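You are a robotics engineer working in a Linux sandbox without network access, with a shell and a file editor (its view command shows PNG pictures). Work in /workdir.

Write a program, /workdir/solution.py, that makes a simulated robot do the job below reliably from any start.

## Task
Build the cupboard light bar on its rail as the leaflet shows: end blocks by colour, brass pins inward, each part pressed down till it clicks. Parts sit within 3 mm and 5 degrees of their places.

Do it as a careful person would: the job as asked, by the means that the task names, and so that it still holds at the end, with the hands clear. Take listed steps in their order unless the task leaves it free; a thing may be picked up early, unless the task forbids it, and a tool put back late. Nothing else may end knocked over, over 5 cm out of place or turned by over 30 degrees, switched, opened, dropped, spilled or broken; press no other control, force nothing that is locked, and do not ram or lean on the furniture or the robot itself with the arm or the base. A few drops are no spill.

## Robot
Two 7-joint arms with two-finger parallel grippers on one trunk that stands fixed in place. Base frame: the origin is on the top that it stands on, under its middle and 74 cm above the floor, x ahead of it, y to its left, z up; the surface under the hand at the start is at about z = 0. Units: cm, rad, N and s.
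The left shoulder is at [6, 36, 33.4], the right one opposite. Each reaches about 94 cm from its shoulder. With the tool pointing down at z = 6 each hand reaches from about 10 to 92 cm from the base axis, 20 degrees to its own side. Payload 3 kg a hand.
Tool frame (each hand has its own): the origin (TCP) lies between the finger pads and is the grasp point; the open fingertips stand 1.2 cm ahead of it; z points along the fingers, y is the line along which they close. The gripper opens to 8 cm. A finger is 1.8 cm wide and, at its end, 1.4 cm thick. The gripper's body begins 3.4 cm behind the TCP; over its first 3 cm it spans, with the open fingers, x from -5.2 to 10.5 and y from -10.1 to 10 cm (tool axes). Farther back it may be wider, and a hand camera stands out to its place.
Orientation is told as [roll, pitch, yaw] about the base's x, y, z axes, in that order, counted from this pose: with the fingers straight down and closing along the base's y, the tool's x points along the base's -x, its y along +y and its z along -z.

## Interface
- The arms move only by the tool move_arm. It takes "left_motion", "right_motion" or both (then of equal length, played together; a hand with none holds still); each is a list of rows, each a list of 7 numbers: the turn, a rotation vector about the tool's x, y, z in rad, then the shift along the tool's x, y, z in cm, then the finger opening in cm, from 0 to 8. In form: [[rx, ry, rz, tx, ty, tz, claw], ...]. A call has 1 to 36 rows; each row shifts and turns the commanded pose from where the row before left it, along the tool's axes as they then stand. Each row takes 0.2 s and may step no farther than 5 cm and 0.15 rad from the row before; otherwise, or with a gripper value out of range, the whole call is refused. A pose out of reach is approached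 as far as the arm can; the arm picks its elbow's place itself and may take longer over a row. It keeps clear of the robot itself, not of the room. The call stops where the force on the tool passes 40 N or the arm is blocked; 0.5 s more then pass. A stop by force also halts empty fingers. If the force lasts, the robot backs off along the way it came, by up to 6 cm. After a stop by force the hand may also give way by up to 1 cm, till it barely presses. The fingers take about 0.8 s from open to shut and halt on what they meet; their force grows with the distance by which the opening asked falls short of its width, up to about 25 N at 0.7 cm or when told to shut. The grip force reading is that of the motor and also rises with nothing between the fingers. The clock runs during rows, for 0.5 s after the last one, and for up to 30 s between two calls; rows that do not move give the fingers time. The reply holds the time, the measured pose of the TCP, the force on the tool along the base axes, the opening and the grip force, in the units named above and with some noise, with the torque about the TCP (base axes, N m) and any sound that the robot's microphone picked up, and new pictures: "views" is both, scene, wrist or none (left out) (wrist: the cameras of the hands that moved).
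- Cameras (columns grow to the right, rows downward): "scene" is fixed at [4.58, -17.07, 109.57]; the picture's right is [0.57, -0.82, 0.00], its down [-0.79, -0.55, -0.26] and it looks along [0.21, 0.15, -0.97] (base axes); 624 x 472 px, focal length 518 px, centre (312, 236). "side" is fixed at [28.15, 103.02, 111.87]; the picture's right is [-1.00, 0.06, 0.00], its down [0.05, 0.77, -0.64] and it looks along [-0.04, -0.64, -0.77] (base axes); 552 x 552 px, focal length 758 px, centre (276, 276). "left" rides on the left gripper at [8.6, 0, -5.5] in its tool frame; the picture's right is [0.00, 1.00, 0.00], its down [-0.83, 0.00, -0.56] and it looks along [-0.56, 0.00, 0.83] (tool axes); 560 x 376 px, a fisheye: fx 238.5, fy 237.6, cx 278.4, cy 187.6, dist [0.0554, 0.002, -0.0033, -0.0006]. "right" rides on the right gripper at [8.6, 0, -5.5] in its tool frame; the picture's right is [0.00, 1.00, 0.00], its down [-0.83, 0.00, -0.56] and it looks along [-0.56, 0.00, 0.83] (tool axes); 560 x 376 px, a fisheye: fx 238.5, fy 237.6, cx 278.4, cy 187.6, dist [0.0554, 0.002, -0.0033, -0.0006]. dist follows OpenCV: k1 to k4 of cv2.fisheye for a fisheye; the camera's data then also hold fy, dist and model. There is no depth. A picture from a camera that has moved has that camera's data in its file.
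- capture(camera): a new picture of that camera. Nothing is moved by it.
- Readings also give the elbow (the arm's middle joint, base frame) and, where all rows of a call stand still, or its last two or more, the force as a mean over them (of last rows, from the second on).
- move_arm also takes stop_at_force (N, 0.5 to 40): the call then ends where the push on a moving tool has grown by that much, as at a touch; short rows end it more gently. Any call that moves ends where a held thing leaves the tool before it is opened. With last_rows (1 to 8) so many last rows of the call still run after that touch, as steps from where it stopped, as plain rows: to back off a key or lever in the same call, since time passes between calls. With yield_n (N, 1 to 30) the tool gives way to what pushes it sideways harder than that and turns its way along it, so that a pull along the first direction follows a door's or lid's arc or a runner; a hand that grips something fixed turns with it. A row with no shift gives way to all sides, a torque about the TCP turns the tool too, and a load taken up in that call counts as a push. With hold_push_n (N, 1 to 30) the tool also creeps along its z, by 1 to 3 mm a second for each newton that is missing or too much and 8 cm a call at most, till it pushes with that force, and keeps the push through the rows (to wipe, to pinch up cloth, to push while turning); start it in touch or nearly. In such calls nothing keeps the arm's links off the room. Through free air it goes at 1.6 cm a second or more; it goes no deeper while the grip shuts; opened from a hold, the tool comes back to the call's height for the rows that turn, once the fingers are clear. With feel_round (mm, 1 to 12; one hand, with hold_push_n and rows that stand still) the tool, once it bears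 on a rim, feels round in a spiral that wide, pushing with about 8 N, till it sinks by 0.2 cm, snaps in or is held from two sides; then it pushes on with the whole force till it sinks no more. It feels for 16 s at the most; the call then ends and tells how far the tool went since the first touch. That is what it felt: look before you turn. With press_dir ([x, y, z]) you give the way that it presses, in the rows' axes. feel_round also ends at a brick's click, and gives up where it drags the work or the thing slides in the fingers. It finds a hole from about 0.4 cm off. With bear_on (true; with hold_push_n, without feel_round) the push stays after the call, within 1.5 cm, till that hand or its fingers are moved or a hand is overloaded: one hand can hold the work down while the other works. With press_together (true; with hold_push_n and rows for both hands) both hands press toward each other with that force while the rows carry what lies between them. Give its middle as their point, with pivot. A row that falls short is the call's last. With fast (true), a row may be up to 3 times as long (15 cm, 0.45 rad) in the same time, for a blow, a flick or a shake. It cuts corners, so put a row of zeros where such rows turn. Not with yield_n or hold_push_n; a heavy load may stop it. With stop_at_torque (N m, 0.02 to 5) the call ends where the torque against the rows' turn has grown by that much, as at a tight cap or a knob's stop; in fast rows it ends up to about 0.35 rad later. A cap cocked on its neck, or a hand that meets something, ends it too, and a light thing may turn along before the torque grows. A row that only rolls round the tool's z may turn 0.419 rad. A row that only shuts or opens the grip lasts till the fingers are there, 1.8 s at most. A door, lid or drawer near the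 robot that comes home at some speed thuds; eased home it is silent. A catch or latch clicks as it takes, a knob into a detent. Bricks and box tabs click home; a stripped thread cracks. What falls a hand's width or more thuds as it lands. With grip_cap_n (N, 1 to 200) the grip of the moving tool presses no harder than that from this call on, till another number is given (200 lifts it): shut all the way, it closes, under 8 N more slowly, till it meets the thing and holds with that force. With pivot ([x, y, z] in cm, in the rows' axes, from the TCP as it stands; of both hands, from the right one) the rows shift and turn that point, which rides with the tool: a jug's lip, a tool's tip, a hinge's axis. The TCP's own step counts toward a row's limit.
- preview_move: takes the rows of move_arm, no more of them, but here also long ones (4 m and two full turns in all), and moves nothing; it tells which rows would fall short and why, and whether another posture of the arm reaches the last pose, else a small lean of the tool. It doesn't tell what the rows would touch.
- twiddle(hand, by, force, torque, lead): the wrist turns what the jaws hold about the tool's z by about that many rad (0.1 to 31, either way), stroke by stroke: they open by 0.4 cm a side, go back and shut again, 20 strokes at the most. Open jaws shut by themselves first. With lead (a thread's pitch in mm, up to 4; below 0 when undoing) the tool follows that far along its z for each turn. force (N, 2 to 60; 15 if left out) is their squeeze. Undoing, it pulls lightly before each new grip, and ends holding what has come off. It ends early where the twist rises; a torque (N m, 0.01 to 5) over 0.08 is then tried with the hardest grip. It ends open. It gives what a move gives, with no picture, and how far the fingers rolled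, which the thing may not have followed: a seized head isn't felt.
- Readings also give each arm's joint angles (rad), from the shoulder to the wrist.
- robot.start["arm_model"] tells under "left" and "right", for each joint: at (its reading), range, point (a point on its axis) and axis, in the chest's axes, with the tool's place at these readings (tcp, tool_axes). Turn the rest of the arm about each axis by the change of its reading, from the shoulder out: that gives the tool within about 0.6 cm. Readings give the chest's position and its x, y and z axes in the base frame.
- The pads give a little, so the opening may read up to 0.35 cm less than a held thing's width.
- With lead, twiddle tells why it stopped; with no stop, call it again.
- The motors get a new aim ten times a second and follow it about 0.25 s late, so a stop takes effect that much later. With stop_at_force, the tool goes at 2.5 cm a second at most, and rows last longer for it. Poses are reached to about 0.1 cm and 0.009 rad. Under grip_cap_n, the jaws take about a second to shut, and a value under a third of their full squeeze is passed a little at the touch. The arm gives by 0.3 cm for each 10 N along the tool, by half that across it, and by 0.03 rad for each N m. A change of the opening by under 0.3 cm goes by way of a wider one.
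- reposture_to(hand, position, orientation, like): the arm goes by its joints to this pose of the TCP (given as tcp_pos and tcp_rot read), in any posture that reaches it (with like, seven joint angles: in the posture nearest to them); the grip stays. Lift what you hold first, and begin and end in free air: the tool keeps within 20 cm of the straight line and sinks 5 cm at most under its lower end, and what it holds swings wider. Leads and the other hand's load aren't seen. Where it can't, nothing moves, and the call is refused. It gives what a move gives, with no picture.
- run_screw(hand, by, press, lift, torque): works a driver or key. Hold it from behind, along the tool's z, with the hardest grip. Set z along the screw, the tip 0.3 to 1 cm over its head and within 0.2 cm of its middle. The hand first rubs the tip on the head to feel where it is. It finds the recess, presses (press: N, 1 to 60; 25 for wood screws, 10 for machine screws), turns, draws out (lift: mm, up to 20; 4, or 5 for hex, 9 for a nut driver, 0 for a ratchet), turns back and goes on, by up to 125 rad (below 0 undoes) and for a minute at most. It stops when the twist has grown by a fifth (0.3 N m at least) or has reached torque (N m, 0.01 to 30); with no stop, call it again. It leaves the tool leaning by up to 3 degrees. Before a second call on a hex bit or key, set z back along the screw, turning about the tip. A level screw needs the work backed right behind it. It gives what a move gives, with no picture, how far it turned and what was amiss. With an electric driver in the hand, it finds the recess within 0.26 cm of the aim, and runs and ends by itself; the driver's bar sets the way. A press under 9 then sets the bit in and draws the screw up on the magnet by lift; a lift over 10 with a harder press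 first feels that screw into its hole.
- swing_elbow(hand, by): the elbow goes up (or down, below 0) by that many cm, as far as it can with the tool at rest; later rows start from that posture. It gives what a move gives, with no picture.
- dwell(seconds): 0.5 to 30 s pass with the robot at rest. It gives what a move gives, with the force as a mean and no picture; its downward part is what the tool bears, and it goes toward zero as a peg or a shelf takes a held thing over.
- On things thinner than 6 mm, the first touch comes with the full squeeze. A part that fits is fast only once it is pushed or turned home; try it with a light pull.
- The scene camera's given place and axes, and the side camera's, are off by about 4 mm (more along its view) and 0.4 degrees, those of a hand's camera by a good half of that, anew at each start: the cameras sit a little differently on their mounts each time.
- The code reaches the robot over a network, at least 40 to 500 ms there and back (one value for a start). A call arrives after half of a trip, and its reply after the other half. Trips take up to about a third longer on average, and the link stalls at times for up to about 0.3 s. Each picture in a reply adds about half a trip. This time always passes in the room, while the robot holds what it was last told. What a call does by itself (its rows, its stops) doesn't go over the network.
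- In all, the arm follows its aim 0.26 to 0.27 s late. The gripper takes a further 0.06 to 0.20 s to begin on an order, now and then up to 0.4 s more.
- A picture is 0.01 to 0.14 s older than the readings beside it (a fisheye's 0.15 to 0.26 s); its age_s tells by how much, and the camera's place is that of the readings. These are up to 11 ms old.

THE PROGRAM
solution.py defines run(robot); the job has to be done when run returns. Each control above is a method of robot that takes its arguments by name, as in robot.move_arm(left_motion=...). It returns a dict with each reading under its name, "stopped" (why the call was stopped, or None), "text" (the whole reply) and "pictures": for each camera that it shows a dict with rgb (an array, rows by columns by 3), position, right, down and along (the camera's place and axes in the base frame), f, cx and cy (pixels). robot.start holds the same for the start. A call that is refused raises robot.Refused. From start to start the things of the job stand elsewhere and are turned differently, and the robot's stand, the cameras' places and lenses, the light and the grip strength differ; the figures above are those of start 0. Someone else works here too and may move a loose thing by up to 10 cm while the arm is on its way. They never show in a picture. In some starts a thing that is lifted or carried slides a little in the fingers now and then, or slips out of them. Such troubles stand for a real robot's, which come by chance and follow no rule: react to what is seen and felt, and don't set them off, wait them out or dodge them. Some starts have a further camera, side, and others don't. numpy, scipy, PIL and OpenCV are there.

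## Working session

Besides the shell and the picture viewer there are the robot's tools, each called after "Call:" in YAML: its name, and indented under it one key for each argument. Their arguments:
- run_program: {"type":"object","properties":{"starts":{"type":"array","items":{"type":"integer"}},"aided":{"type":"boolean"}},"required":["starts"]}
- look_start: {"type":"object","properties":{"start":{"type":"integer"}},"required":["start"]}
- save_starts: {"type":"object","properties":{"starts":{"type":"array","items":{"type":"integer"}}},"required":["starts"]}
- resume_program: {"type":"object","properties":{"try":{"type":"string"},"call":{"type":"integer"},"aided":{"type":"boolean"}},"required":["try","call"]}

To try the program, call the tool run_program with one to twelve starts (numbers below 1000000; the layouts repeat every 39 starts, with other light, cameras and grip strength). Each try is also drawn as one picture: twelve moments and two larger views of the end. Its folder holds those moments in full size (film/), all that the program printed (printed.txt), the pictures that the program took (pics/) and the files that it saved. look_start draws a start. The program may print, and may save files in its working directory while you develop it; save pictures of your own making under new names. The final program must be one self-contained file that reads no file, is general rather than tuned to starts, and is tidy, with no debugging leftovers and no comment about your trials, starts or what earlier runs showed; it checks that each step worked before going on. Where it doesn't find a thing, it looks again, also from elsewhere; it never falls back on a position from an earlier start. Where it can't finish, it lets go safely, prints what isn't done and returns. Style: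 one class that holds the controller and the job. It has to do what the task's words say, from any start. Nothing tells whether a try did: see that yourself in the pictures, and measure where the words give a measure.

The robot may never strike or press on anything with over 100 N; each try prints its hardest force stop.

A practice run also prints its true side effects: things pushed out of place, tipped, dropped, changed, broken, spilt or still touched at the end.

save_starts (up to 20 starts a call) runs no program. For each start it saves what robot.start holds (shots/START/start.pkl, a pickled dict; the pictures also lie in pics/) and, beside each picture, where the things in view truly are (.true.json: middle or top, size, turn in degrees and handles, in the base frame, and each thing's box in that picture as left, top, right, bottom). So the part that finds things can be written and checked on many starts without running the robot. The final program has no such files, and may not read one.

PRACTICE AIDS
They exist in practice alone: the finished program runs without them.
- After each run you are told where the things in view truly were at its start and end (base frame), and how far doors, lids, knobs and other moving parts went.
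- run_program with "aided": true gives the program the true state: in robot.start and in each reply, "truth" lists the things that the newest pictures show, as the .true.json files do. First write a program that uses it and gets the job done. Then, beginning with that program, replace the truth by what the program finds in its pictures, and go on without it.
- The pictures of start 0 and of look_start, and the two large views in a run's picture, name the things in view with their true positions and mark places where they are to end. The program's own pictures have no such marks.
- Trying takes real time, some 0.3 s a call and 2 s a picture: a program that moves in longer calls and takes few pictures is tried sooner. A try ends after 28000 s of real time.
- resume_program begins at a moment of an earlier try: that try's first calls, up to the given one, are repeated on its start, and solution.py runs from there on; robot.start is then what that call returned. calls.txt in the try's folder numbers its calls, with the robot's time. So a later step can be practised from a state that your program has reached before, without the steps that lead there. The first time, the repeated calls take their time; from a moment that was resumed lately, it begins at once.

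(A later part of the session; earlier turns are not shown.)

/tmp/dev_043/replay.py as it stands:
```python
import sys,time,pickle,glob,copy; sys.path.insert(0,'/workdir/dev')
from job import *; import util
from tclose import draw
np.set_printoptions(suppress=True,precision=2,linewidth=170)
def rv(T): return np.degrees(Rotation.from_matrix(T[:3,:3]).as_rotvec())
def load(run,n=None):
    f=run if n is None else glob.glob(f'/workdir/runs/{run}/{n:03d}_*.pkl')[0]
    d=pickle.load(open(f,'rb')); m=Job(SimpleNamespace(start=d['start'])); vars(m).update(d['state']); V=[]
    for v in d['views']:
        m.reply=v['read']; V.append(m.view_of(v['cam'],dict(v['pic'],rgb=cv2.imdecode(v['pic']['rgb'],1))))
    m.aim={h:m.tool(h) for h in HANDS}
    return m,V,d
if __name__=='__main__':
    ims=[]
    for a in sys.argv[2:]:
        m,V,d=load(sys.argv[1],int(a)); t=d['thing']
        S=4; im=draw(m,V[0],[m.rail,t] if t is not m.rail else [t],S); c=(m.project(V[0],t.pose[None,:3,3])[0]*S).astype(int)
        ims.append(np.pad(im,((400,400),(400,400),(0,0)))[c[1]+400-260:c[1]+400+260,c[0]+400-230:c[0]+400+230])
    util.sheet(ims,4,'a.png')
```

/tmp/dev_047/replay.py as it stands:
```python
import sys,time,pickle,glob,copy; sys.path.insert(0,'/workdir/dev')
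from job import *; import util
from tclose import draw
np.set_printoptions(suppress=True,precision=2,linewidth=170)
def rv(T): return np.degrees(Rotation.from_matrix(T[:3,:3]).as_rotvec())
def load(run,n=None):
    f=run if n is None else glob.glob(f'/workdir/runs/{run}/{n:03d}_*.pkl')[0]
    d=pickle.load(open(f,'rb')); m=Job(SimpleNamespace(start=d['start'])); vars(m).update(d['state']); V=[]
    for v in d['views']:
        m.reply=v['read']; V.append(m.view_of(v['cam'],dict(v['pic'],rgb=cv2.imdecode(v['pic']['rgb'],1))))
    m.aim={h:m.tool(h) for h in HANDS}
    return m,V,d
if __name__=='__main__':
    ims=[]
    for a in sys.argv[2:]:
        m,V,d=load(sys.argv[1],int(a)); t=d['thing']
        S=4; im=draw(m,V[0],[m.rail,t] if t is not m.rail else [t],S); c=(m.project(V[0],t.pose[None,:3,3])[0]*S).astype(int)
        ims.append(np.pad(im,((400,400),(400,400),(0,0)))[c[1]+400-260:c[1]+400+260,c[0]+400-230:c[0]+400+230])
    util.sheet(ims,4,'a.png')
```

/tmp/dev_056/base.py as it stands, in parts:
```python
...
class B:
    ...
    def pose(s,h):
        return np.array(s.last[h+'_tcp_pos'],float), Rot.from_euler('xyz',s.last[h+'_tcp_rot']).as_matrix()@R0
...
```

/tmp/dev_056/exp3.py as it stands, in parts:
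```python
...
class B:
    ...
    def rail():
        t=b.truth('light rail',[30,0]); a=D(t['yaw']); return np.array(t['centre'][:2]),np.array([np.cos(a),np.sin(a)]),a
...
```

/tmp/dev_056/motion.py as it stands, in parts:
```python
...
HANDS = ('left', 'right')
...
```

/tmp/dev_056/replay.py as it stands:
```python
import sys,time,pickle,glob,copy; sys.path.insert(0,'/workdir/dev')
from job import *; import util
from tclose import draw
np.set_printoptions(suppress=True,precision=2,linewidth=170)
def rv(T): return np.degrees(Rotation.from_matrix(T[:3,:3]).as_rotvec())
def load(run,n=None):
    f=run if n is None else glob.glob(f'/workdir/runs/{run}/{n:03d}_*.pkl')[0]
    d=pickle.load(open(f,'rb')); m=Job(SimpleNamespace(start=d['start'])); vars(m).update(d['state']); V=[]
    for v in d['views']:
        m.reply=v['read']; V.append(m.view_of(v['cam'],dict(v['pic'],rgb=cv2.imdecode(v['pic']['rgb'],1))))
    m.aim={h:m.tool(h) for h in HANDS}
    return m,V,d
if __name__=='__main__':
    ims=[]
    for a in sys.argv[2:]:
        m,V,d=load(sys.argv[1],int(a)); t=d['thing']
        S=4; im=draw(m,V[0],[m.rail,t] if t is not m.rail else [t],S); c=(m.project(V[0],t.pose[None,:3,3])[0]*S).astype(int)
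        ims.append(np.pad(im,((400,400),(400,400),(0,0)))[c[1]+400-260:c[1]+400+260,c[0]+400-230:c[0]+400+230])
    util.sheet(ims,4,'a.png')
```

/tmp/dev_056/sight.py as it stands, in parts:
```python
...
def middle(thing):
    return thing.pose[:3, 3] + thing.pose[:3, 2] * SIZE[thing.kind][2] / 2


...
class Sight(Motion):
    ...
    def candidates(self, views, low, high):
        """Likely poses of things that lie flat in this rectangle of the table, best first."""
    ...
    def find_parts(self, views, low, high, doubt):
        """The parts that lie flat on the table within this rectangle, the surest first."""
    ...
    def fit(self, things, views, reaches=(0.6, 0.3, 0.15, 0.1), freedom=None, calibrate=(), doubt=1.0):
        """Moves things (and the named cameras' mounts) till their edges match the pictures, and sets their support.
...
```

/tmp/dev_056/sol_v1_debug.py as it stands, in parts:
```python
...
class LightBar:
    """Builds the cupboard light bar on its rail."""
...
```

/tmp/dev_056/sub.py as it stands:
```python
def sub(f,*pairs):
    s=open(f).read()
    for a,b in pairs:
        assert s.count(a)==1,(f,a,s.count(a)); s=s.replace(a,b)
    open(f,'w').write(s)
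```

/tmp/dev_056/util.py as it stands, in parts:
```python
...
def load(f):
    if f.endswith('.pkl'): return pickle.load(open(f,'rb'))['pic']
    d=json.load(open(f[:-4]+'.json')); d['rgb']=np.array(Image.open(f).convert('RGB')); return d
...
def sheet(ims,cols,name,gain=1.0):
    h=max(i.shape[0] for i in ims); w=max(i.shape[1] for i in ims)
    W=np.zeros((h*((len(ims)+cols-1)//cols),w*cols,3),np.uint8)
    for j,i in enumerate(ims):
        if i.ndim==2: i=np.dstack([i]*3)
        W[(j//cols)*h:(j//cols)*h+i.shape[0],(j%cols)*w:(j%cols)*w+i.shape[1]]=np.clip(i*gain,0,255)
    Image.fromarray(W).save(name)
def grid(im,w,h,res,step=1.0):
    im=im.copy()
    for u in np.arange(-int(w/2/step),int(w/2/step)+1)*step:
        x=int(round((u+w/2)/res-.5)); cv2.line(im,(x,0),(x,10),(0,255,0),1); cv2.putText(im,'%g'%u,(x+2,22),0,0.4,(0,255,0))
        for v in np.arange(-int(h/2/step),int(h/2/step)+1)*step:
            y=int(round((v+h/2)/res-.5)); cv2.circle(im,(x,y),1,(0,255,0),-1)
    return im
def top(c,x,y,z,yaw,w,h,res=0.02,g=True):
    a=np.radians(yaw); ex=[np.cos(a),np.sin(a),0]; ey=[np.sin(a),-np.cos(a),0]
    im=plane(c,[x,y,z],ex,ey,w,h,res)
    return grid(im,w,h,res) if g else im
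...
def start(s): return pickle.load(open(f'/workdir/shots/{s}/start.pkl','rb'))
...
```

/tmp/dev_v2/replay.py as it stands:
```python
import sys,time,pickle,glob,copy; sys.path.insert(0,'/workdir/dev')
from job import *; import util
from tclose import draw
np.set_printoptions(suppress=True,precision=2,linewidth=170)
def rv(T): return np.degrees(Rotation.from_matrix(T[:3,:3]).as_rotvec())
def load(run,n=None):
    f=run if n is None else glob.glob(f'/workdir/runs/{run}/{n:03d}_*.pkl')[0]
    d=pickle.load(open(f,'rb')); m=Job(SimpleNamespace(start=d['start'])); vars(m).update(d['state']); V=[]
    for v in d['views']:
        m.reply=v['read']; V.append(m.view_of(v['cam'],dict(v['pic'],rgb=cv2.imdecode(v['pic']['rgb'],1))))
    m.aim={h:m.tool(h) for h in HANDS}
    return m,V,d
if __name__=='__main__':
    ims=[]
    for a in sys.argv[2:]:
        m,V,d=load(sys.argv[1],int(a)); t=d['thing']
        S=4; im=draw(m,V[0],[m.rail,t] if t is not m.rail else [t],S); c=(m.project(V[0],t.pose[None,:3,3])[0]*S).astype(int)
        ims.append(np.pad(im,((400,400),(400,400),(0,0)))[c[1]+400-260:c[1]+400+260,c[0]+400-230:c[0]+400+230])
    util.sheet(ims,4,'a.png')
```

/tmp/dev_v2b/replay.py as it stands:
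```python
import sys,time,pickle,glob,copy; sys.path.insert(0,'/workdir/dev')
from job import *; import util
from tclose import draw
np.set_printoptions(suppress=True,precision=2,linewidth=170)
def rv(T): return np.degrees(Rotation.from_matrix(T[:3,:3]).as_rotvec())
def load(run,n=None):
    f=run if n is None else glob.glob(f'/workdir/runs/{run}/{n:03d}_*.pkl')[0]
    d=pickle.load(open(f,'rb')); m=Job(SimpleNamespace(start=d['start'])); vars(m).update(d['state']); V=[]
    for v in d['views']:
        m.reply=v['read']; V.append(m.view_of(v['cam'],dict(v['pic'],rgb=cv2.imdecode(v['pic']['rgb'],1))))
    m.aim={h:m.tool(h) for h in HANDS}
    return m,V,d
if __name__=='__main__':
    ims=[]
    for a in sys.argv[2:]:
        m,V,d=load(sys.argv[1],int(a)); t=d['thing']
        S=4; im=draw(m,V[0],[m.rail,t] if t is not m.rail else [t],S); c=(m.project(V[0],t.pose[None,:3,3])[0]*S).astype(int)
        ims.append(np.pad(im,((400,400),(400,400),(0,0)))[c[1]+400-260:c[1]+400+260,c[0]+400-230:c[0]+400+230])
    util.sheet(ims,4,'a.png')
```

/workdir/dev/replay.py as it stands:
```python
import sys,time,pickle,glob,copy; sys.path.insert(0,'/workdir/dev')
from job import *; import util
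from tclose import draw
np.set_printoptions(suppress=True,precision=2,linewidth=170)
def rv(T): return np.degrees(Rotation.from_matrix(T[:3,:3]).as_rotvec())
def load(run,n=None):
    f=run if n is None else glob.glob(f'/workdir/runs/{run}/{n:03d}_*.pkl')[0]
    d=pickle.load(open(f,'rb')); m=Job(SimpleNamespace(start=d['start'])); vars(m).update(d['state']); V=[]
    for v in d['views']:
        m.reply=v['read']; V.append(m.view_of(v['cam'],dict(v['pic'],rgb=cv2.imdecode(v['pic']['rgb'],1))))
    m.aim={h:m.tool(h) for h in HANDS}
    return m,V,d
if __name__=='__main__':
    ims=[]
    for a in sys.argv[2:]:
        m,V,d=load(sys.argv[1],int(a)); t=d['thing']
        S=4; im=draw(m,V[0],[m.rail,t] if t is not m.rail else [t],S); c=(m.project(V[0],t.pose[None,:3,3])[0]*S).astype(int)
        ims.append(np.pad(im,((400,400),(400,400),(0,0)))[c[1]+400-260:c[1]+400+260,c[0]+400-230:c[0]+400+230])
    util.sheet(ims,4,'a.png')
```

```bash
cd /workdir/dev; cat util.py; cat tplan.py; grep -n "stance_cost" -A16 plan.py | sed -n '/def stance_cost/,/def reach_cost/p'
```

```text
import numpy as np, cv2, pickle, json
from PIL import Image
def load(f):
    if f.endswith('.pkl'): return pickle.load(open(f,'rb'))['pic']
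    d=json.load(open(f[:-4]+'.json')); d['rgb']=np.array(Image.open(f).convert('RGB')); return d
def project(c,P):
    P=np.asarray(P,float); d=P-np.asarray(c['position'])
    x=d@np.asarray(c['right']); y=d@np.asarray(c['down']); z=d@np.asarray(c['along'])
    if c.get('model')=='fisheye':
        r=np.hypot(x,y)+1e-12; th=np.arctan2(r,z); k=c['dist']; t2=th*th
        td=th*(1+t2*(k[0]+t2*(k[1]+t2*(k[2]+t2*k[3]))))
        return np.stack([c['cx']+c['f']*td*x/r,c['cy']+c['fy']*td*y/r],-1)
    return np.stack([c['cx']+c['f']*x/z,c['cy']+c['f']*y/z],-1)
def ray(c,uv):
    uv=np.asarray(uv,float)
    x=(uv[...,0]-c['cx'])/c['f']; y=(uv[...,1]-c['cy'])/c.get('fy',c['f']); z=np.ones_like(x)
    if c.get('model')=='fisheye':
        td=np.hypot(x,y)+1e-12; th=td.copy(); k=c['dist']
        for _ in range(10):
            t2=th*th; th=td/(1+t2*(k[0]+t2*(k[1]+t2*(k[2]+t2*k[3]))))
        x,y,z=np.sin(th)*x/td,np.sin(th)*y/td,np.cos(th)
    return x[...,None]*np.asarray(c['right'])+y[...,None]*np.asarray(c['down'])+z[...,None]*np.asarray(c['along'])
def onz(c,uv,z):
    r=ray(c,uv); p=np.asarray(c['position']); return p+r*((z-p[2])/r[...,2])[...,None]
def plane(c,o,ex,ey,w,h,res):
    u=(np.arange(int(w/res))+.5)*res-w/2; v=(np.arange(int(h/res))+.5)*res-h/2
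    P=np.asarray(o,float)+u[None,:,None]*np.asarray(ex,float)+v[:,None,None]*np.asarray(ey,float)
    uv=project(c,P).astype(np.float32)
    return cv2.remap(c['rgb'],uv[...,0],uv[...,1],cv2.INTER_CUBIC)
def sheet(ims,cols,name,gain=1.0):
    h=max(i.shape[0] for i in ims); w=max(i.shape[1] for i in ims)
    W=np.zeros((h*((len(ims)+cols-1)//cols),w*cols,3),np.uint8)
    for j,i in enumerate(ims):
        if i.ndim==2: i=np.dstack([i]*3)
        W[(j//cols)*h:(j//cols)*h+i.shape[0],(j%cols)*w:(j%cols)*w+i.shape[1]]=np.clip(i*gain,0,255)
    Image.fromarray(W).save(name)
def grid(im,w,h,res,step=1.0):
    im=im.copy()
    for u in np.arange(-int(w/2/step),int(w/2/step)+1)*step:
        x=int(round((u+w/2)/res-.5)); cv2.line(im,(x,0),(x,10),(0,255,0),1); cv2.putText(im,'%g'%u,(x+2,22),0,0.4,(0,255,0))
        for v in np.arange(-int(h/2/step),int(h/2/step)+1)*step:
            y=int(round((v+h/2)/res-.5)); cv2.circle(im,(x,y),1,(0,255,0),-1)
    return im
def top(c,x,y,z,yaw,w,h,res=0.02,g=True):
    a=np.radians(yaw); ex=[np.cos(a),np.sin(a),0]; ey=[np.sin(a),-np.cos(a),0]
    im=plane(c,[x,y,z],ex,ey,w,h,res)
    return grid(im,w,h,res) if g else im
import glob
def start(s): return pickle.load(open(f'/workdir/shots/{s}/start.pkl','rb'))
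def truth(s):
    th={}
    for f in glob.glob(f'/workdir/shots/{s}/pics/*.true.json'):
        for t in json.load(open(f))['things']: th[(t['name'],tuple(t['centre']))]=t
    return list(th.values())
def survey(n):
    f=sorted(glob.glob(f'/workdir/runs/*_start{n}/survey.pkl'))[-1]; d=pickle.load(open(f,'rb'))
    for v in d['views']: v['pic']['rgb']=cv2.imdecode(v['pic']['rgb'],1)
    return d
"""Plans whole jobs on saved surveys, without the robot."""
import os,pickle,sys,time,glob
from replay import *
def prepared(n):
    fs=sorted(glob.glob(f'/workdir/runs/*_start{n}/001_survey.pkl'))
    fs=[f for f in fs if int(f.split('/')[3][:3])<15]
    f=f'/tmp/prep{n}.pkl'
    if fs:
        d=pickle.load(open(fs[-1],'rb')); m=Job(SimpleNamespace(start=d['start']))
        if not os.path.exists(f) or os.path.getmtime(f)<os.path.getmtime(fs[-1]):
            m,V,d=load(fs[-1]); m.map_room(V,m.loose)
            pickle.dump({k:getattr(m,k) for k in('rail','loose','wall','field','corner')},open(f,'wb'))
    else:
        d=util.survey(n); m=Job(SimpleNamespace(start=d['start']))
    vars(m).update(pickle.load(open(f,'rb'))); m.reply=d['views'][0]['read']; m.aim={h:m.tool(h) for h in HANDS}
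    for p in m.loose: vars(p).update(refusals=[],detours=[],doubts=0)
    return m
def show(p,t0):
    g=np.linalg.inv(p.thing.pose)@p.pick@DOWN
    print('  ',('MOUNT','LAY','SLIDE')[p.purpose],p.thing.kind,p.thing.pose[:2,3].round(0),'->',(p.drop@p.held)[:2,3].round(0),'' if lies_flat(p.thing) else 'up %s -> %s'%(p.thing.pose[2,:3],(p.drop@p.held)[2,:3]),p.hand,'cost %.1f'%p.cost,'grip',g[:3,3].round(1),lean_of(p.pick)[:2].round(2),lean_of(p.drop)[:2].round(2),'q',p.posture.round(1),'%.1fs'%(time.time()-t0))
def go(m,p,Q):
    h=p.hand; m.opening[h]=p.opening
    if m.busy not in(None,h) and not m.way(m.busy,Q[m.busy],m.arms[m.busy].rest): print('   NO WAY to park',m.busy,Q[m.busy])
    for o in HANDS:
        if o!=h: Q[o]=m.arms[o].rest
    w=m.way(h,Q[h],p.posture)
    if not w: print('   NO WAY',h,Q[h],p.posture); return False
    Q[h]=m.follow(h,p.posture[None],np.array([p.pick,*p.route,p.drop,raised(p.drop,3),raised(p.drop,5.5)]))[0][0,-1]; m.busy=h
    return True
if __name__=='__main__':
  for n in map(int,sys.argv[1:]):
    m=prepared(n); print(n,len(m.loose),'rail cost',m.rail_cost(m.rail.pose[None])); Q={h:m.arms[h].rest for h in HANDS}; T0=time.time()
    m.rail_goal=m.better_rail_pose()
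    def carry_out(plans):
        p=next((p for p in islice(plans,8) if go(m,p,Q)),None); require(p,'no way')
        if p.purpose!=MOUNTING or p.cost>10: show(p,t0)
        if p.purpose==MOUNTING: m.count_seated(p.thing,m.nearest_place(p.thing.kind,p.drop@p.held))
        else: getattr(p.thing,'detours',[]).append(p.thing.pose); p.thing.pose=flattened(p.drop@p.held)
    m.carry_out=carry_out; m.look_round=lambda s:False
    for _ in range(30):
        if not m.missing(): break
        t0=time.time()
        try: m.next_step()
        except RuntimeError as e:
            k=m.missing()[0]; print('  CANNOT',e,k,[x.pose[:2,3].round(1) for x in m.loose if x.kind==k]); break
    print('  %.0f s'%(time.time()-T0),m.missing(),flush=True)
111:    def stance_cost(self, tools, openings, things):
112-        """The price of the room that the hand has in these poses, among these things and all that stands about."""
113-        centres, radii = self.hand_balls(tools, openings)
114-        room, body = self.hand_gaps(tools, openings)
115-        gap = np.full(room.shape, 9.)
116-        for thing in things:
117-            near = self.box_gap(thing, tools[..., :3, 3]) < 15
118-            gap[near] = np.minimum(gap[near], (self.box_gap(thing, centres[near]) - radii - 0.4 * (np.arange(len(radii)) >= 8)).min(-1))
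119-        table = (centres[..., 8:, 2] - radii[8:]).min(-1)
120-        return shortfall(room, 0.3, 3) + shortfall(body, 0.1, 2) + shortfall(gap, -0.1, 0.6) + shortfall(table, 0.4, 1.5)
121-
122-    def posture_cost(self, hand, q):
123-        room, body = self.gaps(hand, q, 4, with_hand=False)
124-        return self.strain(hand, q) + shortfall(room, 0.2, 2) + shortfall(body, -0.3, 1.5)
125-
126-    def reach_cost(self, hand, tools):
```

```bash
cd /workdir/dev; cat > z61.py <<'E'
import util,glob,numpy as np,cv2,os
D='/workdir/runs/057_start1061/pics/'
fs=sorted(glob.glob(D+'*_scene.png'),key=lambda f:int(os.path.basename(f).split('_')[0]))
print([os.path.basename(f)[:-10] for f in fs])
ims=[]
for f in fs[:2]+glob.glob(D+'113_*.png')+fs[2:3]+glob.glob(D+'169_*.png')+fs[3:10]:
    im=util.top(util.load(f),4,19,1.4,0,32,28,0.1,False)
    im=util.grid(im,32,28,0.1,4); cv2.putText(im,os.path.basename(f),(5,270),0,0.6,(255,255,0)); ims.append(im)
util.sheet(ims,4,'a.png',1.3)
E
python z61.py
```

```text
['000', '006', '150', '218', '257', '306', '364', '417', '470', '528', '577', '632', '679', '725', '775', '834', '882', '938', '995', '1047', '1101', '1146', '1212', '1282']
```

View /workdir/dev/a.png

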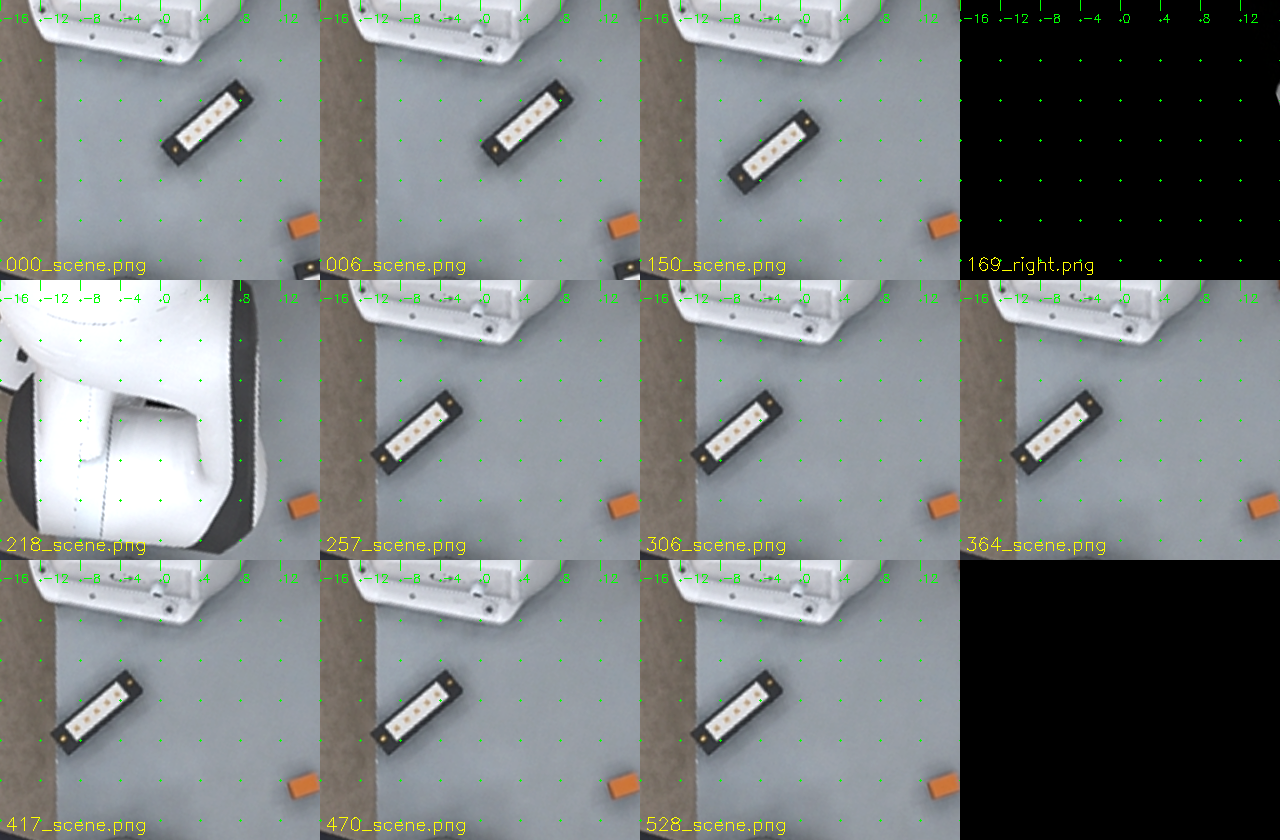

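```bash
cd /workdir/dev; cat > z61.py <<'E'
import util,glob,numpy as np,cv2,os
D='/workdir/runs/057_start1061/pics/'
n=lambda f:int(os.path.basename(f).split('_')[0])
fs=sorted(glob.glob(D+'*.png'),key=n); ims=[]
for f in fs:
    c=util.load(f)
    if 120<n(f)<380 and c['position'][2]<33:
        print(os.path.basename(f),c['position'],np.round(c['along'],2))
        im=c['rgb'].copy(); cv2.putText(im,os.path.basename(f),(5,20),0,0.6,(255,255,0)); ims.append(cv2.resize(im,None,fx=.75,fy=.75))
util.sheet(ims[:12],3,'a.png',1.2)
E
python z61.py; python - <<'E'
import pickle
d=pickle.load(open('/workdir/shots/8/start.pkl','rb')); print(d['arm_model']['left']['point'][0], d['chest position'])
E
```

```text
122_right.png [28.5, 1.79, 8.44] [ 0.    0.56 -0.83]
138_right.png [10.32, 11.14, 10.09] [-0.15  0.82 -0.56]
202_left.png [-1.64, 9.67, 13.46] [ 0.19  0.53 -0.83]
219_left.png [-5.62, 9.62, 14.64] [ 0.19  0.53 -0.83]
233_right.png [14.96, -14.68, 29.88] [-0.4   0.7  -0.58]
241_left.png [-13.52, 14.1, 29.92] [ 0.7  -0.41 -0.58]
250_left.png [-14.23, 7.51, 13.77] [ 0.95 -0.13 -0.29]
288_right.png [9.7, -16.3, 23.9] [-0.26  0.77 -0.59]
294_right.png [21.02, -0.81, 23.92] [-0.81  0.02 -0.59]
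301_right.png [15.28, 12.13, 23.79] [-0.53 -0.61 -0.58]
338_right.png [-11.14, -16.12, 29.8] [ 0.55  0.6  -0.59]
344_right.png [19.65, -1.28, 23.86] [-0.81  0.03 -0.58]
350_left.png [17.69, 7.16, 23.98] [-0.72 -0.37 -0.59]
357_left.png [16.32, 3.36, 13.19] [-0.95 -0.07 -0.29]
[6.0, 36.0, 0.0] [0.01, -0.0, 33.4]
```

View /workdir/dev/a.png

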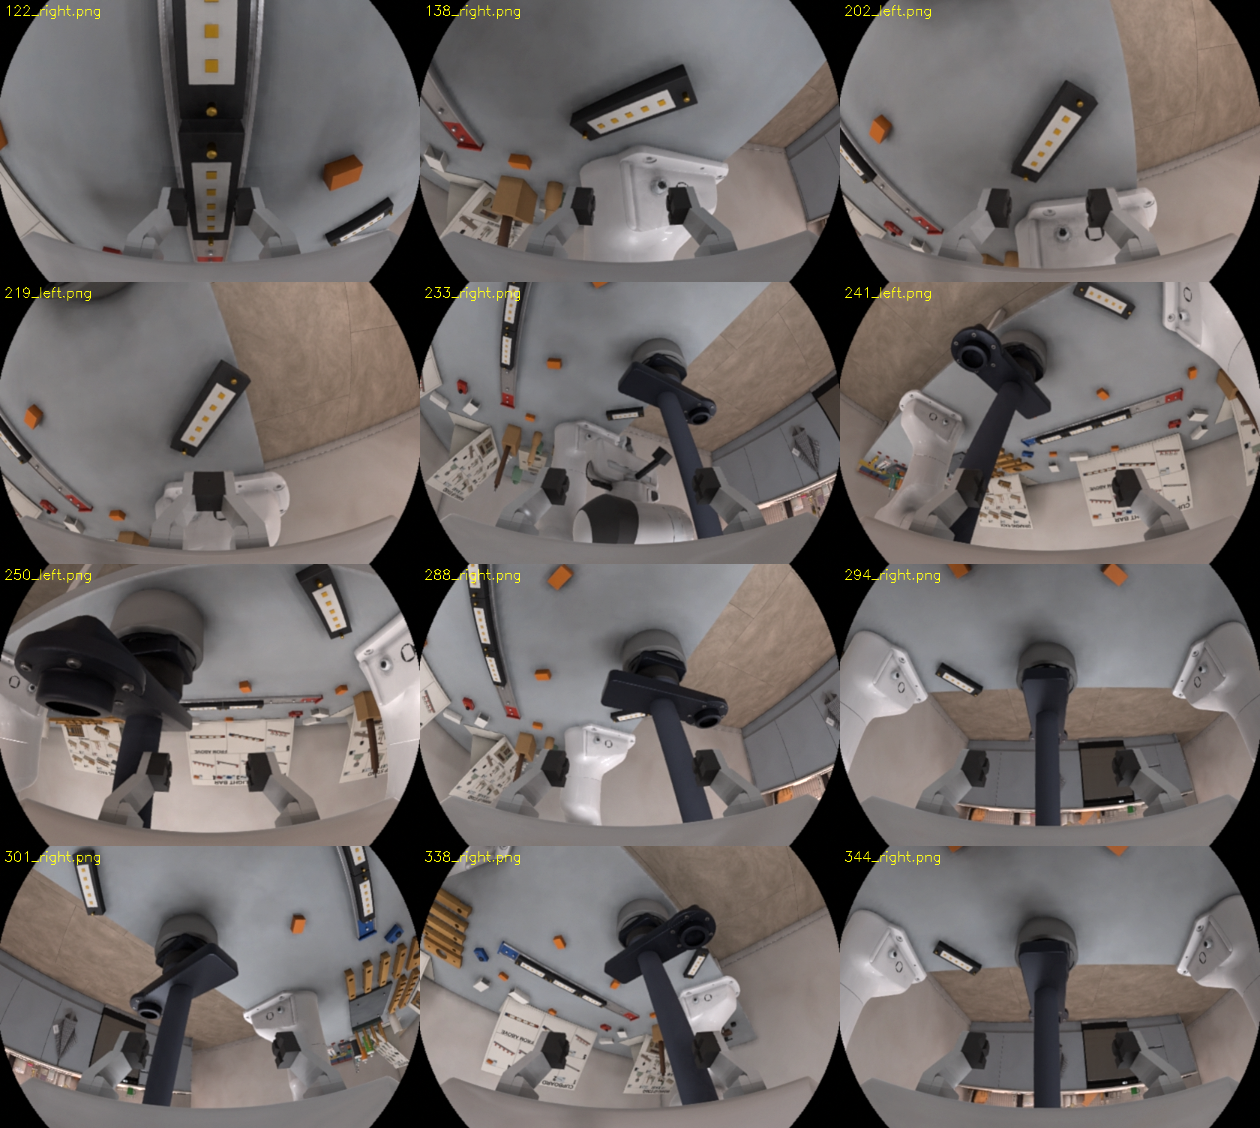

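```bash
cd /workdir/dev; cat t23.py t30.py t41.py t46.py feel.py; grep -n "def tolls" -A9 plan.py; grep -n "find_parts(views" job.py; grep -n "LONGEST_SLIDE =" *.py; head -12 motion.py sight.py plan.py job.py | cut -c1-140
```

```text
from twhy import *
m,V,d=load('037_start23',22); m2,V2,d2=load('037_start23',15)
print(len(V2)); E=V2[-12:]
m.map_room(V+E,m.loose)
a=np.array([-1.452, -0.195, 0.965, 2.407, 1.74, 0.586, -1.11]); b=np.array([-1.531, -0.098, 1.147, 2.447, 1.887, 0.394, -1.11])
print(m.gaps('left',np.array([a+f*(b-a) for f in (0,.5,1,1.2,1.5,2)]),0)[0])
hmap(m,24,46,54,90,1.5)
ims=[]
for y in (60,62,64,67,70):
    s=(m.field[:,int((y-m.corner[1])/CELL)]<=0).T[::-1,40:110]; ims.append(cv2.resize(np.pad(s,1,constant_values=1).astype(np.uint8)*255,None,fx=4,fy=4,interpolation=0))
m.map_room(V,m.loose)
for y in (60,62,64,67,70):
    s=(m.field[:,int((y-m.corner[1])/CELL)]<=0).T[::-1,40:110]; ims.append(cv2.resize(np.pad(s,1,constant_values=1).astype(np.uint8)*255,None,fx=4,fy=4,interpolation=0))
util.sheet(ims,5,'a.png')
util.sheet([np.where(v.table[1:-1,1:-1,None],v.rgb*(1,.6,1),v.rgb) for v in E[:6]],3,'b.png')
from twhy import *
m=ready('037_start30',73)
start=np.array([-0.604, 0.674, 1.377, 2.803, -1.342, 0.682, -3.122]); m.opening['left']=4.5
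w=m.way('left',start,m.arms['left'].rest); up,stops,down=w; print(up,down,stops)
q=start
if up:
    ups,l=m.rises('left',start,0.3); q=ups[list(l).index(up)]
for s in stops:
    line=np.linspace(q,s,21); T=m.forward('left',line)[0]; c,r=m.hand_balls(T,4.5)
    print(np.c_[T[:,:3,3],(c[...,2]-r).min(1),*m.gaps('left',line,4.5)]); q=s
from twhy import *
m=ready('052_start1041',16)
hmap(m,16,46,40,62,1.)
h='left'
q0=np.array([1.6,0.52,-1.53,2.94,0.7,0.97,-1.05]); q1=np.array([0.96,-0.09,-1.02,2.92,0.23,0.87,-1.3])
line=np.linspace(q0,q1,12); T=m.forward(h,line)[0]
print(np.c_[T[:,:3,3],np.transpose(m.gaps(h,line,3.7)),np.transpose(m.gaps(h,line,3.7,with_hand=False))])
d=pickle.load(open('/workdir/runs/052_start1041/017_pre.pkl','rb')); q=np.array(d['views'][0]['read']['left_joint angles']); print(q, m.gaps(h,q[None],3.7))
g=np.array([1.,0.1,-0.9,2.9,0.9,0.3,-2.4]); print(m.gaps(h,g[None],3.7), m.forward(h,g[None])[0][0,:3,3])
from replay import *
ims=[]
for run,n in (('052_start1046',3),('052_start1046',4),('052_start1046',8)):
    m,V,d=load(run,n); best=max(d['fits'],key=lambda f:f[0]); m.rail.pose=best[2]
    ims.append(draw(m,V[0],[m.rail],3)[:750,450:1230])
util.sheet(ims,3,'a.png')


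def run(robot):
    d = _pk.load(open('/workdir/runs/050_start1033/033_meas.pkl', 'rb'))
    robot.start['arm_model'] = d['start']['arm_model']
    m = LightBar(robot); h = m.busy = 'left'; m.opening[h] = 0.
    print(m.tool(h)[:3, 3])
    m.bear_down(h, FEEL_FORCE, rest=3, feel_round=4)
    print([l[:150] for l in m.reply['text'].split('\n') if not l.startswith(('right', 'chest'))])
    m.release(h); print(m.clicks)
282:    def tolls(self, part, shifts):
283-        """The price, for each cm, of sliding a part through these shifts from where it lies; it may push loose parts along."""
284-        rims = apply(shifts @ part.pose, outline(part.kind))
285-        firm = np.min([self.box_gap(self.rail, rims), self.room_gap(rims), self.body_gap(rims)], (0, -1))
286-        loose = np.min([self.box_gap(other, rims) for other in self.loose if other is not part] + [self.body_gap(rims)], (0, -1))
287-        free = firm > min(firm[len(firm) // 2, len(firm) // 2], 0.5) - 0.05
288-        return np.where(free, 0.15 + ramp(loose, 0.8, 0), 1e3)
289-
290-    def taking_cost(self, part, shifts, tolls):
291-        """The price of taking a part after it has been slid by these shifts."""
64:        self.take_stock(self.find_parts(views, (0, y - 55), (self.wall, y + 55), doubt), views)
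plan.py:13:LONGEST_SLIDE = 14
==> motion.py <==
"""Builds a cupboard light bar on its rail: lamp modules, end blocks, link pieces and covers, in the leaflet's order.

Lengths are in cm, angles in rad and forces in N. A pose is a 4 x 4 frame in the base frame; a thing's own frame lies
in the middle of its foot, with x along its length.
"""
from contextlib import suppress
from heapq import merge
from itertools import chain, islice, product
from types import SimpleNamespace

import cv2
import numpy as np

==> sight.py <==
from motion import *
#--
# Half the length, half the width and the height.
SIZE = {'lamp': (4.95, 1.4, 1.4), 'power block': (2.05, 1.4, 1.4), 'sensor block': (2.05, 1.4, 1.4),
        'link': (1.4, 0.9, 1.4), 'cover': (3.45, 1.8, 2.3), 'rail': (25.25, 2.2, 1.2)}
# In the order of assembly: how far along the rail, from its middle toward the blue end, how high and how turned.
PLACES = {'lamp': [(u, 0.5, 0) for u in (-15, -5, 5, 15)], 'power block': [(-22.05, 0.5, 0)],
          'sensor block': [(22.05, 0.5, np.pi)], 'link': [(u, 1.9, 0) for u in (-20, -10, 0, 10, 20)],
          'cover': [(u, 0.5, 0) for u in (-15, -5, 5, 15)]}
TINT = {'bright': (.58, .58, .58), 'dark': (-.58, -.58, -.58), 'orange': (.7, 0, -.7), 'red': (.8, -.4, -.4),
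        'blue': (-.7, 0, .7), 'any': (0, 0, 0)}
TABLE, ORANGE, RED, BLUE, DARK, WHITE = range(6)

==> plan.py <==
from sight import *
#--
GRIP_DEPTH = {'cover': 1.3, 'rail': 1.0}
PLAY = 0.9
CARRY_HEIGHT = 4.1
LOOK_HEIGHT = 5.5
PITCHES = (0, 0.25, -0.2, 0.5, 0.7, -0.38, 0.85, 0.93, 1.0, -0.55, -0.68)
# Leaning farther than this, a fingertip bears on its smooth edge and drags poorly.
SKID_PITCH = 0.9
ROLLS = (0, 0.15, -0.15, 0.3, -0.3, 0.45, -0.45, 0.62, -0.62)
# The price of a part's coming to rest on its +x, +y, +z, -x, -y or -z face.
RESTING = (14, 12, 26, 14, 12, 0)

==> job.py <==
from plan import *
#--
# How far above its seat a part first meets what it goes into or over.
ENTRY = {'lamp': 0.6, 'power block': 0.6, 'sensor block': 0.6, 'link': 0.8, 'cover': 1.4}
RAIL_KNOWN = (0.3, 0.3, 1e-3, 1e-4, 1e-4, 0.02)
TUMBLED = (0.3, 0.3, 0.3, 0.02, 0.02, 0.02)
HELD_FIRMLY = (0.3, 0.1, 0.005, 0.002, 0.002, 0.006)
HELD_ANYHOW = (0.6, 0.1, 0.4, 0.004, 0.2, 0.006)
# First guesses at how far the rail has moved along itself and a held part has sunk, each with the reach of the search.
RAIL_GUESSES = ((0, 0.8), (0, 0.3), (0.8, 0.5), (-0.8, 0.5))
SLIP_GUESSES = ((0, 0.8), (0.35, 0.3), (0.7, 0.3))
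SUNK = 0.25
```

Call:
save_starts:
  starts: [1061]

```text
shots/1061: start.pkl, pics/000_scene.true.json, pics/000_right.true.json, pics/000_left.true.json, pics/000_side.true.json
```

```bash
cd /workdir/dev; cat > ed.py <<'E'
from sub import sub
sub('plan.py',
("LONGEST_SLIDE = 14\n","LONGEST_SLIDE = 14\n# The robot stands at the table's rear edge: parts are sought as far back as its foot, and slid no farther back than its middle.\nREARMOST = -6\n"),
("""        free = firm > min(firm[len(firm) // 2, len(firm) // 2], 0.5) - 0.05
""","""        free = np.all([gap > min(gap[len(gap) // 2, len(gap) // 2], 0.5) - 0.05 for gap in (firm, rims[..., 0].min(-1))], 0)
"""))
sub('job.py',("self.find_parts(views, (0, y - 55)","self.find_parts(views, (REARMOST, y - 55)"))
E
python ed.py; cat > rear.py <<'E'


def run(robot):
    robot.start['arm_model'] = _pk.load(open('/workdir/shots/1061/start.pkl', 'rb'))['arm_model']
    m = LightBar(robot); m.clicks = 3
    m.opening = {h: float(min(8, robot.start[h + '_opening'])) for h in HANDS}
    m.seated = [SimpleNamespace(kind='lamp', place=pose(u, 0, 0.5), refusals=[], detours=[], doubts=0) for u in (-5, 5, 15)]
    m.missing = lambda: ['lamp'] * (len(m.seated) < 4)
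    globals()['MOST_STEPS'] = 5
    m.run()
E
python build.py rear.py
```

```text
1898 lines
```

Call:
resume_program:
  try: "057_start1061"
  call: 123

```text
start 1061: the program ran to its end; ended at 462 s after 135 calls; force stops 0; side effects: none; picture: runs/059_start1061/film.png
truly, at the start (base frame, cm): light rail middle [28.5, 5.5, 0.6], turned -90.0 degrees; lamp module middle [8.6, 20.6, 1.1], turned 41.0 degrees; lamp module middle [42.7, 13.9, 1.1], turned 169.0 degrees; lamp module middle [37.8, 2.9, 1.1], turned -110.0 degrees; lamp module middle [19.8, 1.9, 1.1], turned -75.0 degrees; power block middle [43.3, 28.9, 1.1], turned -99.0 degrees; sensor block middle [35.7, -23.9, 1.1], turned 40.0 degrees; link piece middle [48.4, 6.3, 0.7], turned 72.0 degrees; link piece middle [21.4, 33.0, 0.7], turned -180.0 degrees; link piece middle [16.2, -8.8, 0.7], turned 56.0 degrees; link piece middle [40.4, -15.5, 0.7], turned 69.0 degrees; link piece middle [18.3, 10.3, 0.7], turned 19.0 degrees; opal cover middle [55.5, 40.1, 1.2], turned 150.0 degrees; opal cover middle [41.5, 37.1, 1.2], turned -125.0 degrees; opal cover middle [51.3, -21.0, 1.2], turned 162.0 degrees; opal cover middle [46.5, -7.7, 1.2], turned -111.0 degrees
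truly, at the end (base frame, cm): light rail middle [28.5, 5.3, 0.6], turned -90.0 degrees; lamp module middle [28.5, 20.3, 1.6], turned 90.0 degrees; lamp module middle [28.5, 10.3, 1.6], turned -90.0 degrees; lamp module middle [28.5, -9.7, 1.6], turned -90.0 degrees; lamp module middle [28.5, 0.3, 1.6], turned -90.0 degrees; power block middle [43.3, 28.9, 1.1], turned -99.0 degrees; sensor block middle [35.7, -23.9, 1.1], turned 40.0 degrees; link piece middle [48.4, 6.3, 0.7], turned 72.0 degrees; link piece middle [21.4, 33.0, 0.7], turned -180.0 degrees; link piece middle [16.2, -8.8, 0.7], turned 56.0 degrees; link piece middle [40.4, -15.5, 0.7], turned 69.0 degrees; link piece middle [18.3, 10.3, 0.7], turned 19.0 degrees; opal cover middle [55.5, 40.1, 1.2], turned 150.0 degrees; opal cover middle [41.5, 37.1, 1.2], turned -125.0 degrees; opal cover middle [51.3, -21.0, 1.2], turned 162.0 degrees; opal cover middle [46.5, -7.7, 1.2], turned -111.0 degrees
The light bar is built.
```

```bash
cd /workdir; cut -c1-220 runs/059_start1061/log.txt; nproc; free -g | head -2
```

```text
256 survey #1 views 14 loose 12 lost 0 seated 3 wall 74.5 rail [28.5   5.32] -89.9 sup 0.82 goal False cpu 6
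256 MOUNT lamp [ 1.3 17.7] -> [28.5 20.3  0.5]  left cost 13.0 grip [0.  0.  1.8] [0. 0.] [0. 0.] q [ 2.2  0.1 -0.5  2.8 -2.8 -0.2 -1. ]
  285 PREVIEW left hand would fall short: row 1 (row 1: the arm would meet the robot's body; short by 1.9 cm and 0.0 rad; another posture of the arm reaches the last pose)
  285 plan fails
285 MOUNT lamp [ 1.3 17.7] -> [28.5 20.3  0.5]  left cost 13.1 grip [1.5 0.  1.8] [0. 0.] [-0. -0.] q [ 2.3  0.1 -0.7  2.9 -2.8 -0.2 -1.2]
  285 it found no way there; nothing moved
  290 PREVIEW left hand would fall short: row 1, 2 (row 1: the arm would meet the robot's body; short by 5.5 cm and 0.0 rad; another posture of the arm reaches the last pose)
  290 plan fails
290 MOUNT lamp [ 1.3 17.7] -> [28.5 20.3  0.5]  left cost 13.4 grip [0.  0.  1.8] [0. 0.] [-0. -0.] q [ 2.3  0.1 -0.7  2.8 -2.8 -0.2 -1.1]
  292 PREVIEW left hand would fall short: row 1 (row 1: the arm would meet the robot's body; short by 1.9 cm and 0.0 rad; another posture of the arm reaches the last pose)
  292 plan fails
292 MOUNT lamp [ 1.3 17.7] -> [28.5 20.3  0.5]  left cost 18.6 grip [-1.5  0.   2.1] [0.5 0. ] [ 0.5 -0. ] q [ 0.1  1.1  1.5  2.9 -1.3  1.5  0.5]
  308 PREVIEW left hand would fall short: row 5, 6, 7, 8, 9, 10, 11, 12, 13, 14, 15, 16, 17, 18, 19, 20, 21, 22, 23, 24, 25, 26, 27, 28, 29, 30 (row 5: the arm would meet the robot's body; short by 1.2 cm and 0.0 rad; an
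  308 plan fails
308 SLIDE lamp [ 1.3 17.7] -> [ 2.3 16.7 -0. ]  right cost 19.1 grip [0.  0.  2.6] [0. 0.] [0. 0.] q [ 2.7  0.8 -1.   2.2  1.   0.8 -0.2]
  308 NO WAY left [0.04, 0.318, 1.772, 2.985, -0.768, 0.873, 0.15] [-0.528, -0.818, -0.0, 2.217, -0.0, 1.742, -0.528]
  311 NO WAY left [-0.304, 1.016, 2.625, 2.527, -0.375, 2.058, 0.126] [-0.528, -0.818, -0.0, 2.217, -0.0, 1.742, -0.528]
  320 NO WAY right [-0.531, -0.819, 0.002, 2.218, 0.002, 1.744, -0.529] [2.717, 0.797, -1.037, 2.173, 1.03, 0.801, -0.233]
  320 plan fails
320 SLIDE lamp [ 1.3 17.7] -> [ 3.3 17.7 -0. ]  right cost 19.4 grip [0.  0.  2.6] [0. 0.] [0. 0.] q [ 2.7  0.8 -1.   2.2  1.   0.8  0.3]
  320 NO WAY right [-0.531, -0.819, 0.002, 2.218, 0.002, 1.744, -0.529] [2.718, 0.797, -1.037, 2.173, 1.03, 0.801, 0.291]
  320 plan fails
320 SLIDE lamp [ 1.3 17.7] -> [ 4.3 16.7 -0. ]  right cost 19.5 grip [0.  0.  2.6] [0. 0.] [0. 0.] q [ 2.7  0.8 -1.   2.2  1.   0.8 -1. ]
  320 NO WAY right [-0.531, -0.819, 0.002, 2.218, 0.002, 1.744, -0.529] [2.717, 0.797, -1.037, 2.173, 1.03, 0.801, -1.018]
  320 plan fails
320 SLIDE lamp [ 1.3 17.7] -> [ 2.3 18.7 -0. ]  right cost 19.9 grip [0.  0.  2.6] [0. 0.] [0. 0.] q [ 2.7  0.8 -1.   2.2  1.   0.8 -0.8]
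  320 NO WAY right [-0.531, -0.819, 0.002, 2.218, 0.002, 1.744, -0.529] [2.717, 0.797, -1.037, 2.173, 1.03, 0.801, -0.756]
  320 plan fails
320 SLIDE lamp [ 1.3 17.7] -> [ 3.3 16.7 -0. ]  right cost 18.5 grip [0.  0.2 2.9] [0.5 0. ] [0.5 0. ] q [ 1.1  0.6  0.3  1.9 -2.5 -0.3 -1.5]
  pre #2 sup 1.00 [ 0.05 -0.02] -0.0
  345 slid [ 1.93 -0.99  0.02] of [ 1.95 -1.01  0.  ]
402 survey #3 views 14 loose 12 lost 0 seated 3 wall 74.5 rail [28.49  5.29] -89.9 sup 0.83 goal False cpu 26
402 MOUNT lamp [ 3.2 16.7] -> [28.5 20.3  0.5]  left cost 10.9 grip [0.  0.  1.8] [0. 0.] [0. 0.] q [ 2.1  0.1 -0.5  2.8 -2.8 -0.2 -1.1]
  pre #4 sup 1.00 [0.06 0.1 ] -0.2
  meas #5 rail 0.98 [ 0.03 -0.04] -0.14 | firm 0.94 [-0.02  0.04] | loose 0.75 [-0.03  0.11] -0.2  op 2.74
  meas #6 rail 0.93 [-0.01 -0.01] 0.01 | firm 0.94 [0.05 0.04] | loose 0.76 [0.06 0.06] -0.3  op 2.74
  before None [-0.01  0.01  0.86]  [0.0, 0.6, -0.4]
  448 heard snap
  press 12 [-0.06  0.01  0.02] CLICK [-0.1, -0.7, 1.9]
  451 SEATED lamp 4 
2
               total        used        free      shared  buff/cache   available
Mem:               3           0           3           0           0           3
```

```bash
cd /workdir/dev; cat > trear.py <<'E'
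from replay import *
for f in sys.argv[1:]:
    m,V,d=load(f); y=m.rail.pose[1,3]; t=time.time()
    c=m.candidates(V,(REARMOST,y-55),(6,y+55))
    c=[p for p in c if p.pose[0,3]<3]
    if c: m.fit(c+[m.rail],V,(0.6,0.4,0.25,0.15,0.1))
    print(f.split('/')[3],[(p.kind,p.pose[:2,3].round(1).tolist(),round(float(p.score),2),round(float(p.support),2)) for p in c],'%.0fs'%(time.time()-t),flush=True)
E
ls /workdir/runs/05[026]_start*/001_survey.pkl /workdir/runs/048_start*/001_survey.pkl | OMP_NUM_THREADS=1 timeout 200 xargs -P 3 -n 7 python trear.py
```

```text
048_start1016 [] 0s
050_start1029 [] 0s
050_start1036 [] 0s
050_start1030 [] 0s
048_start1023 [] 0s
050_start1037 [] 0s
050_start1031 [] 0s
048_start1024 [] 0s
052_start1038 [] 0s
050_start1032 [] 0s
052_start1039 [] 0s
048_start1025 [] 0s
050_start1033 [] 0s
048_start1026 [] 0s
052_start1040 [] 0s
050_start1034 [] 0s
048_start1027 [] 0s
052_start1041 [] 0s
050_start1028 [] 0s
050_start1035 [] 0s
052_start1042 [] 0s
052_start1043 [] 0s
056_start1050 [] 0s
056_start1057 [] 0s
052_start1044 [] 0s
056_start1051 [] 0s
052_start1045 [] 0s
056_start1052 [] 0s
052_start1046 [] 0s
056_start1053 [] 0s
052_start1047 [] 0s
056_start1054 [] 0s
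056_start1048 [] 0s
056_start1055 [] 0s
056_start1049 [] 0s
056_start1056 [] 0s
```

```bash
cd /workdir/dev; python build.py final; cd ..; diff /tmp/solution_final_057.py solution.py; grep -c "debug\|_pk\|open(" solution.py; awk 'length>140' solution.py | wc -l; cp solution.py /tmp/solution_final_060.py; md5sum solution.py
```

```text
1802 lines
79a80,81
> # The robot stands at the table's rear edge: parts are sought as far back as its foot, and slid no farther back than its middle.
> REARMOST = -6
1308c1310
<         free = firm > min(firm[len(firm) // 2, len(firm) // 2], 0.5) - 0.05
---
>         free = np.all([gap > min(gap[len(gap) // 2, len(gap) // 2], 0.5) - 0.05 for gap in (firm, rims[..., 0].min(-1))], 0)
1395c1397
<         self.take_stock(self.find_parts(views, (0, y - 55), (self.wall, y + 55), doubt), views)
---
>         self.take_stock(self.find_parts(views, (REARMOST, y - 55), (self.wall, y + 55), doubt), views)
0
0
5a2f5a3860af8c7e915abce44f62788f  solution.py
```

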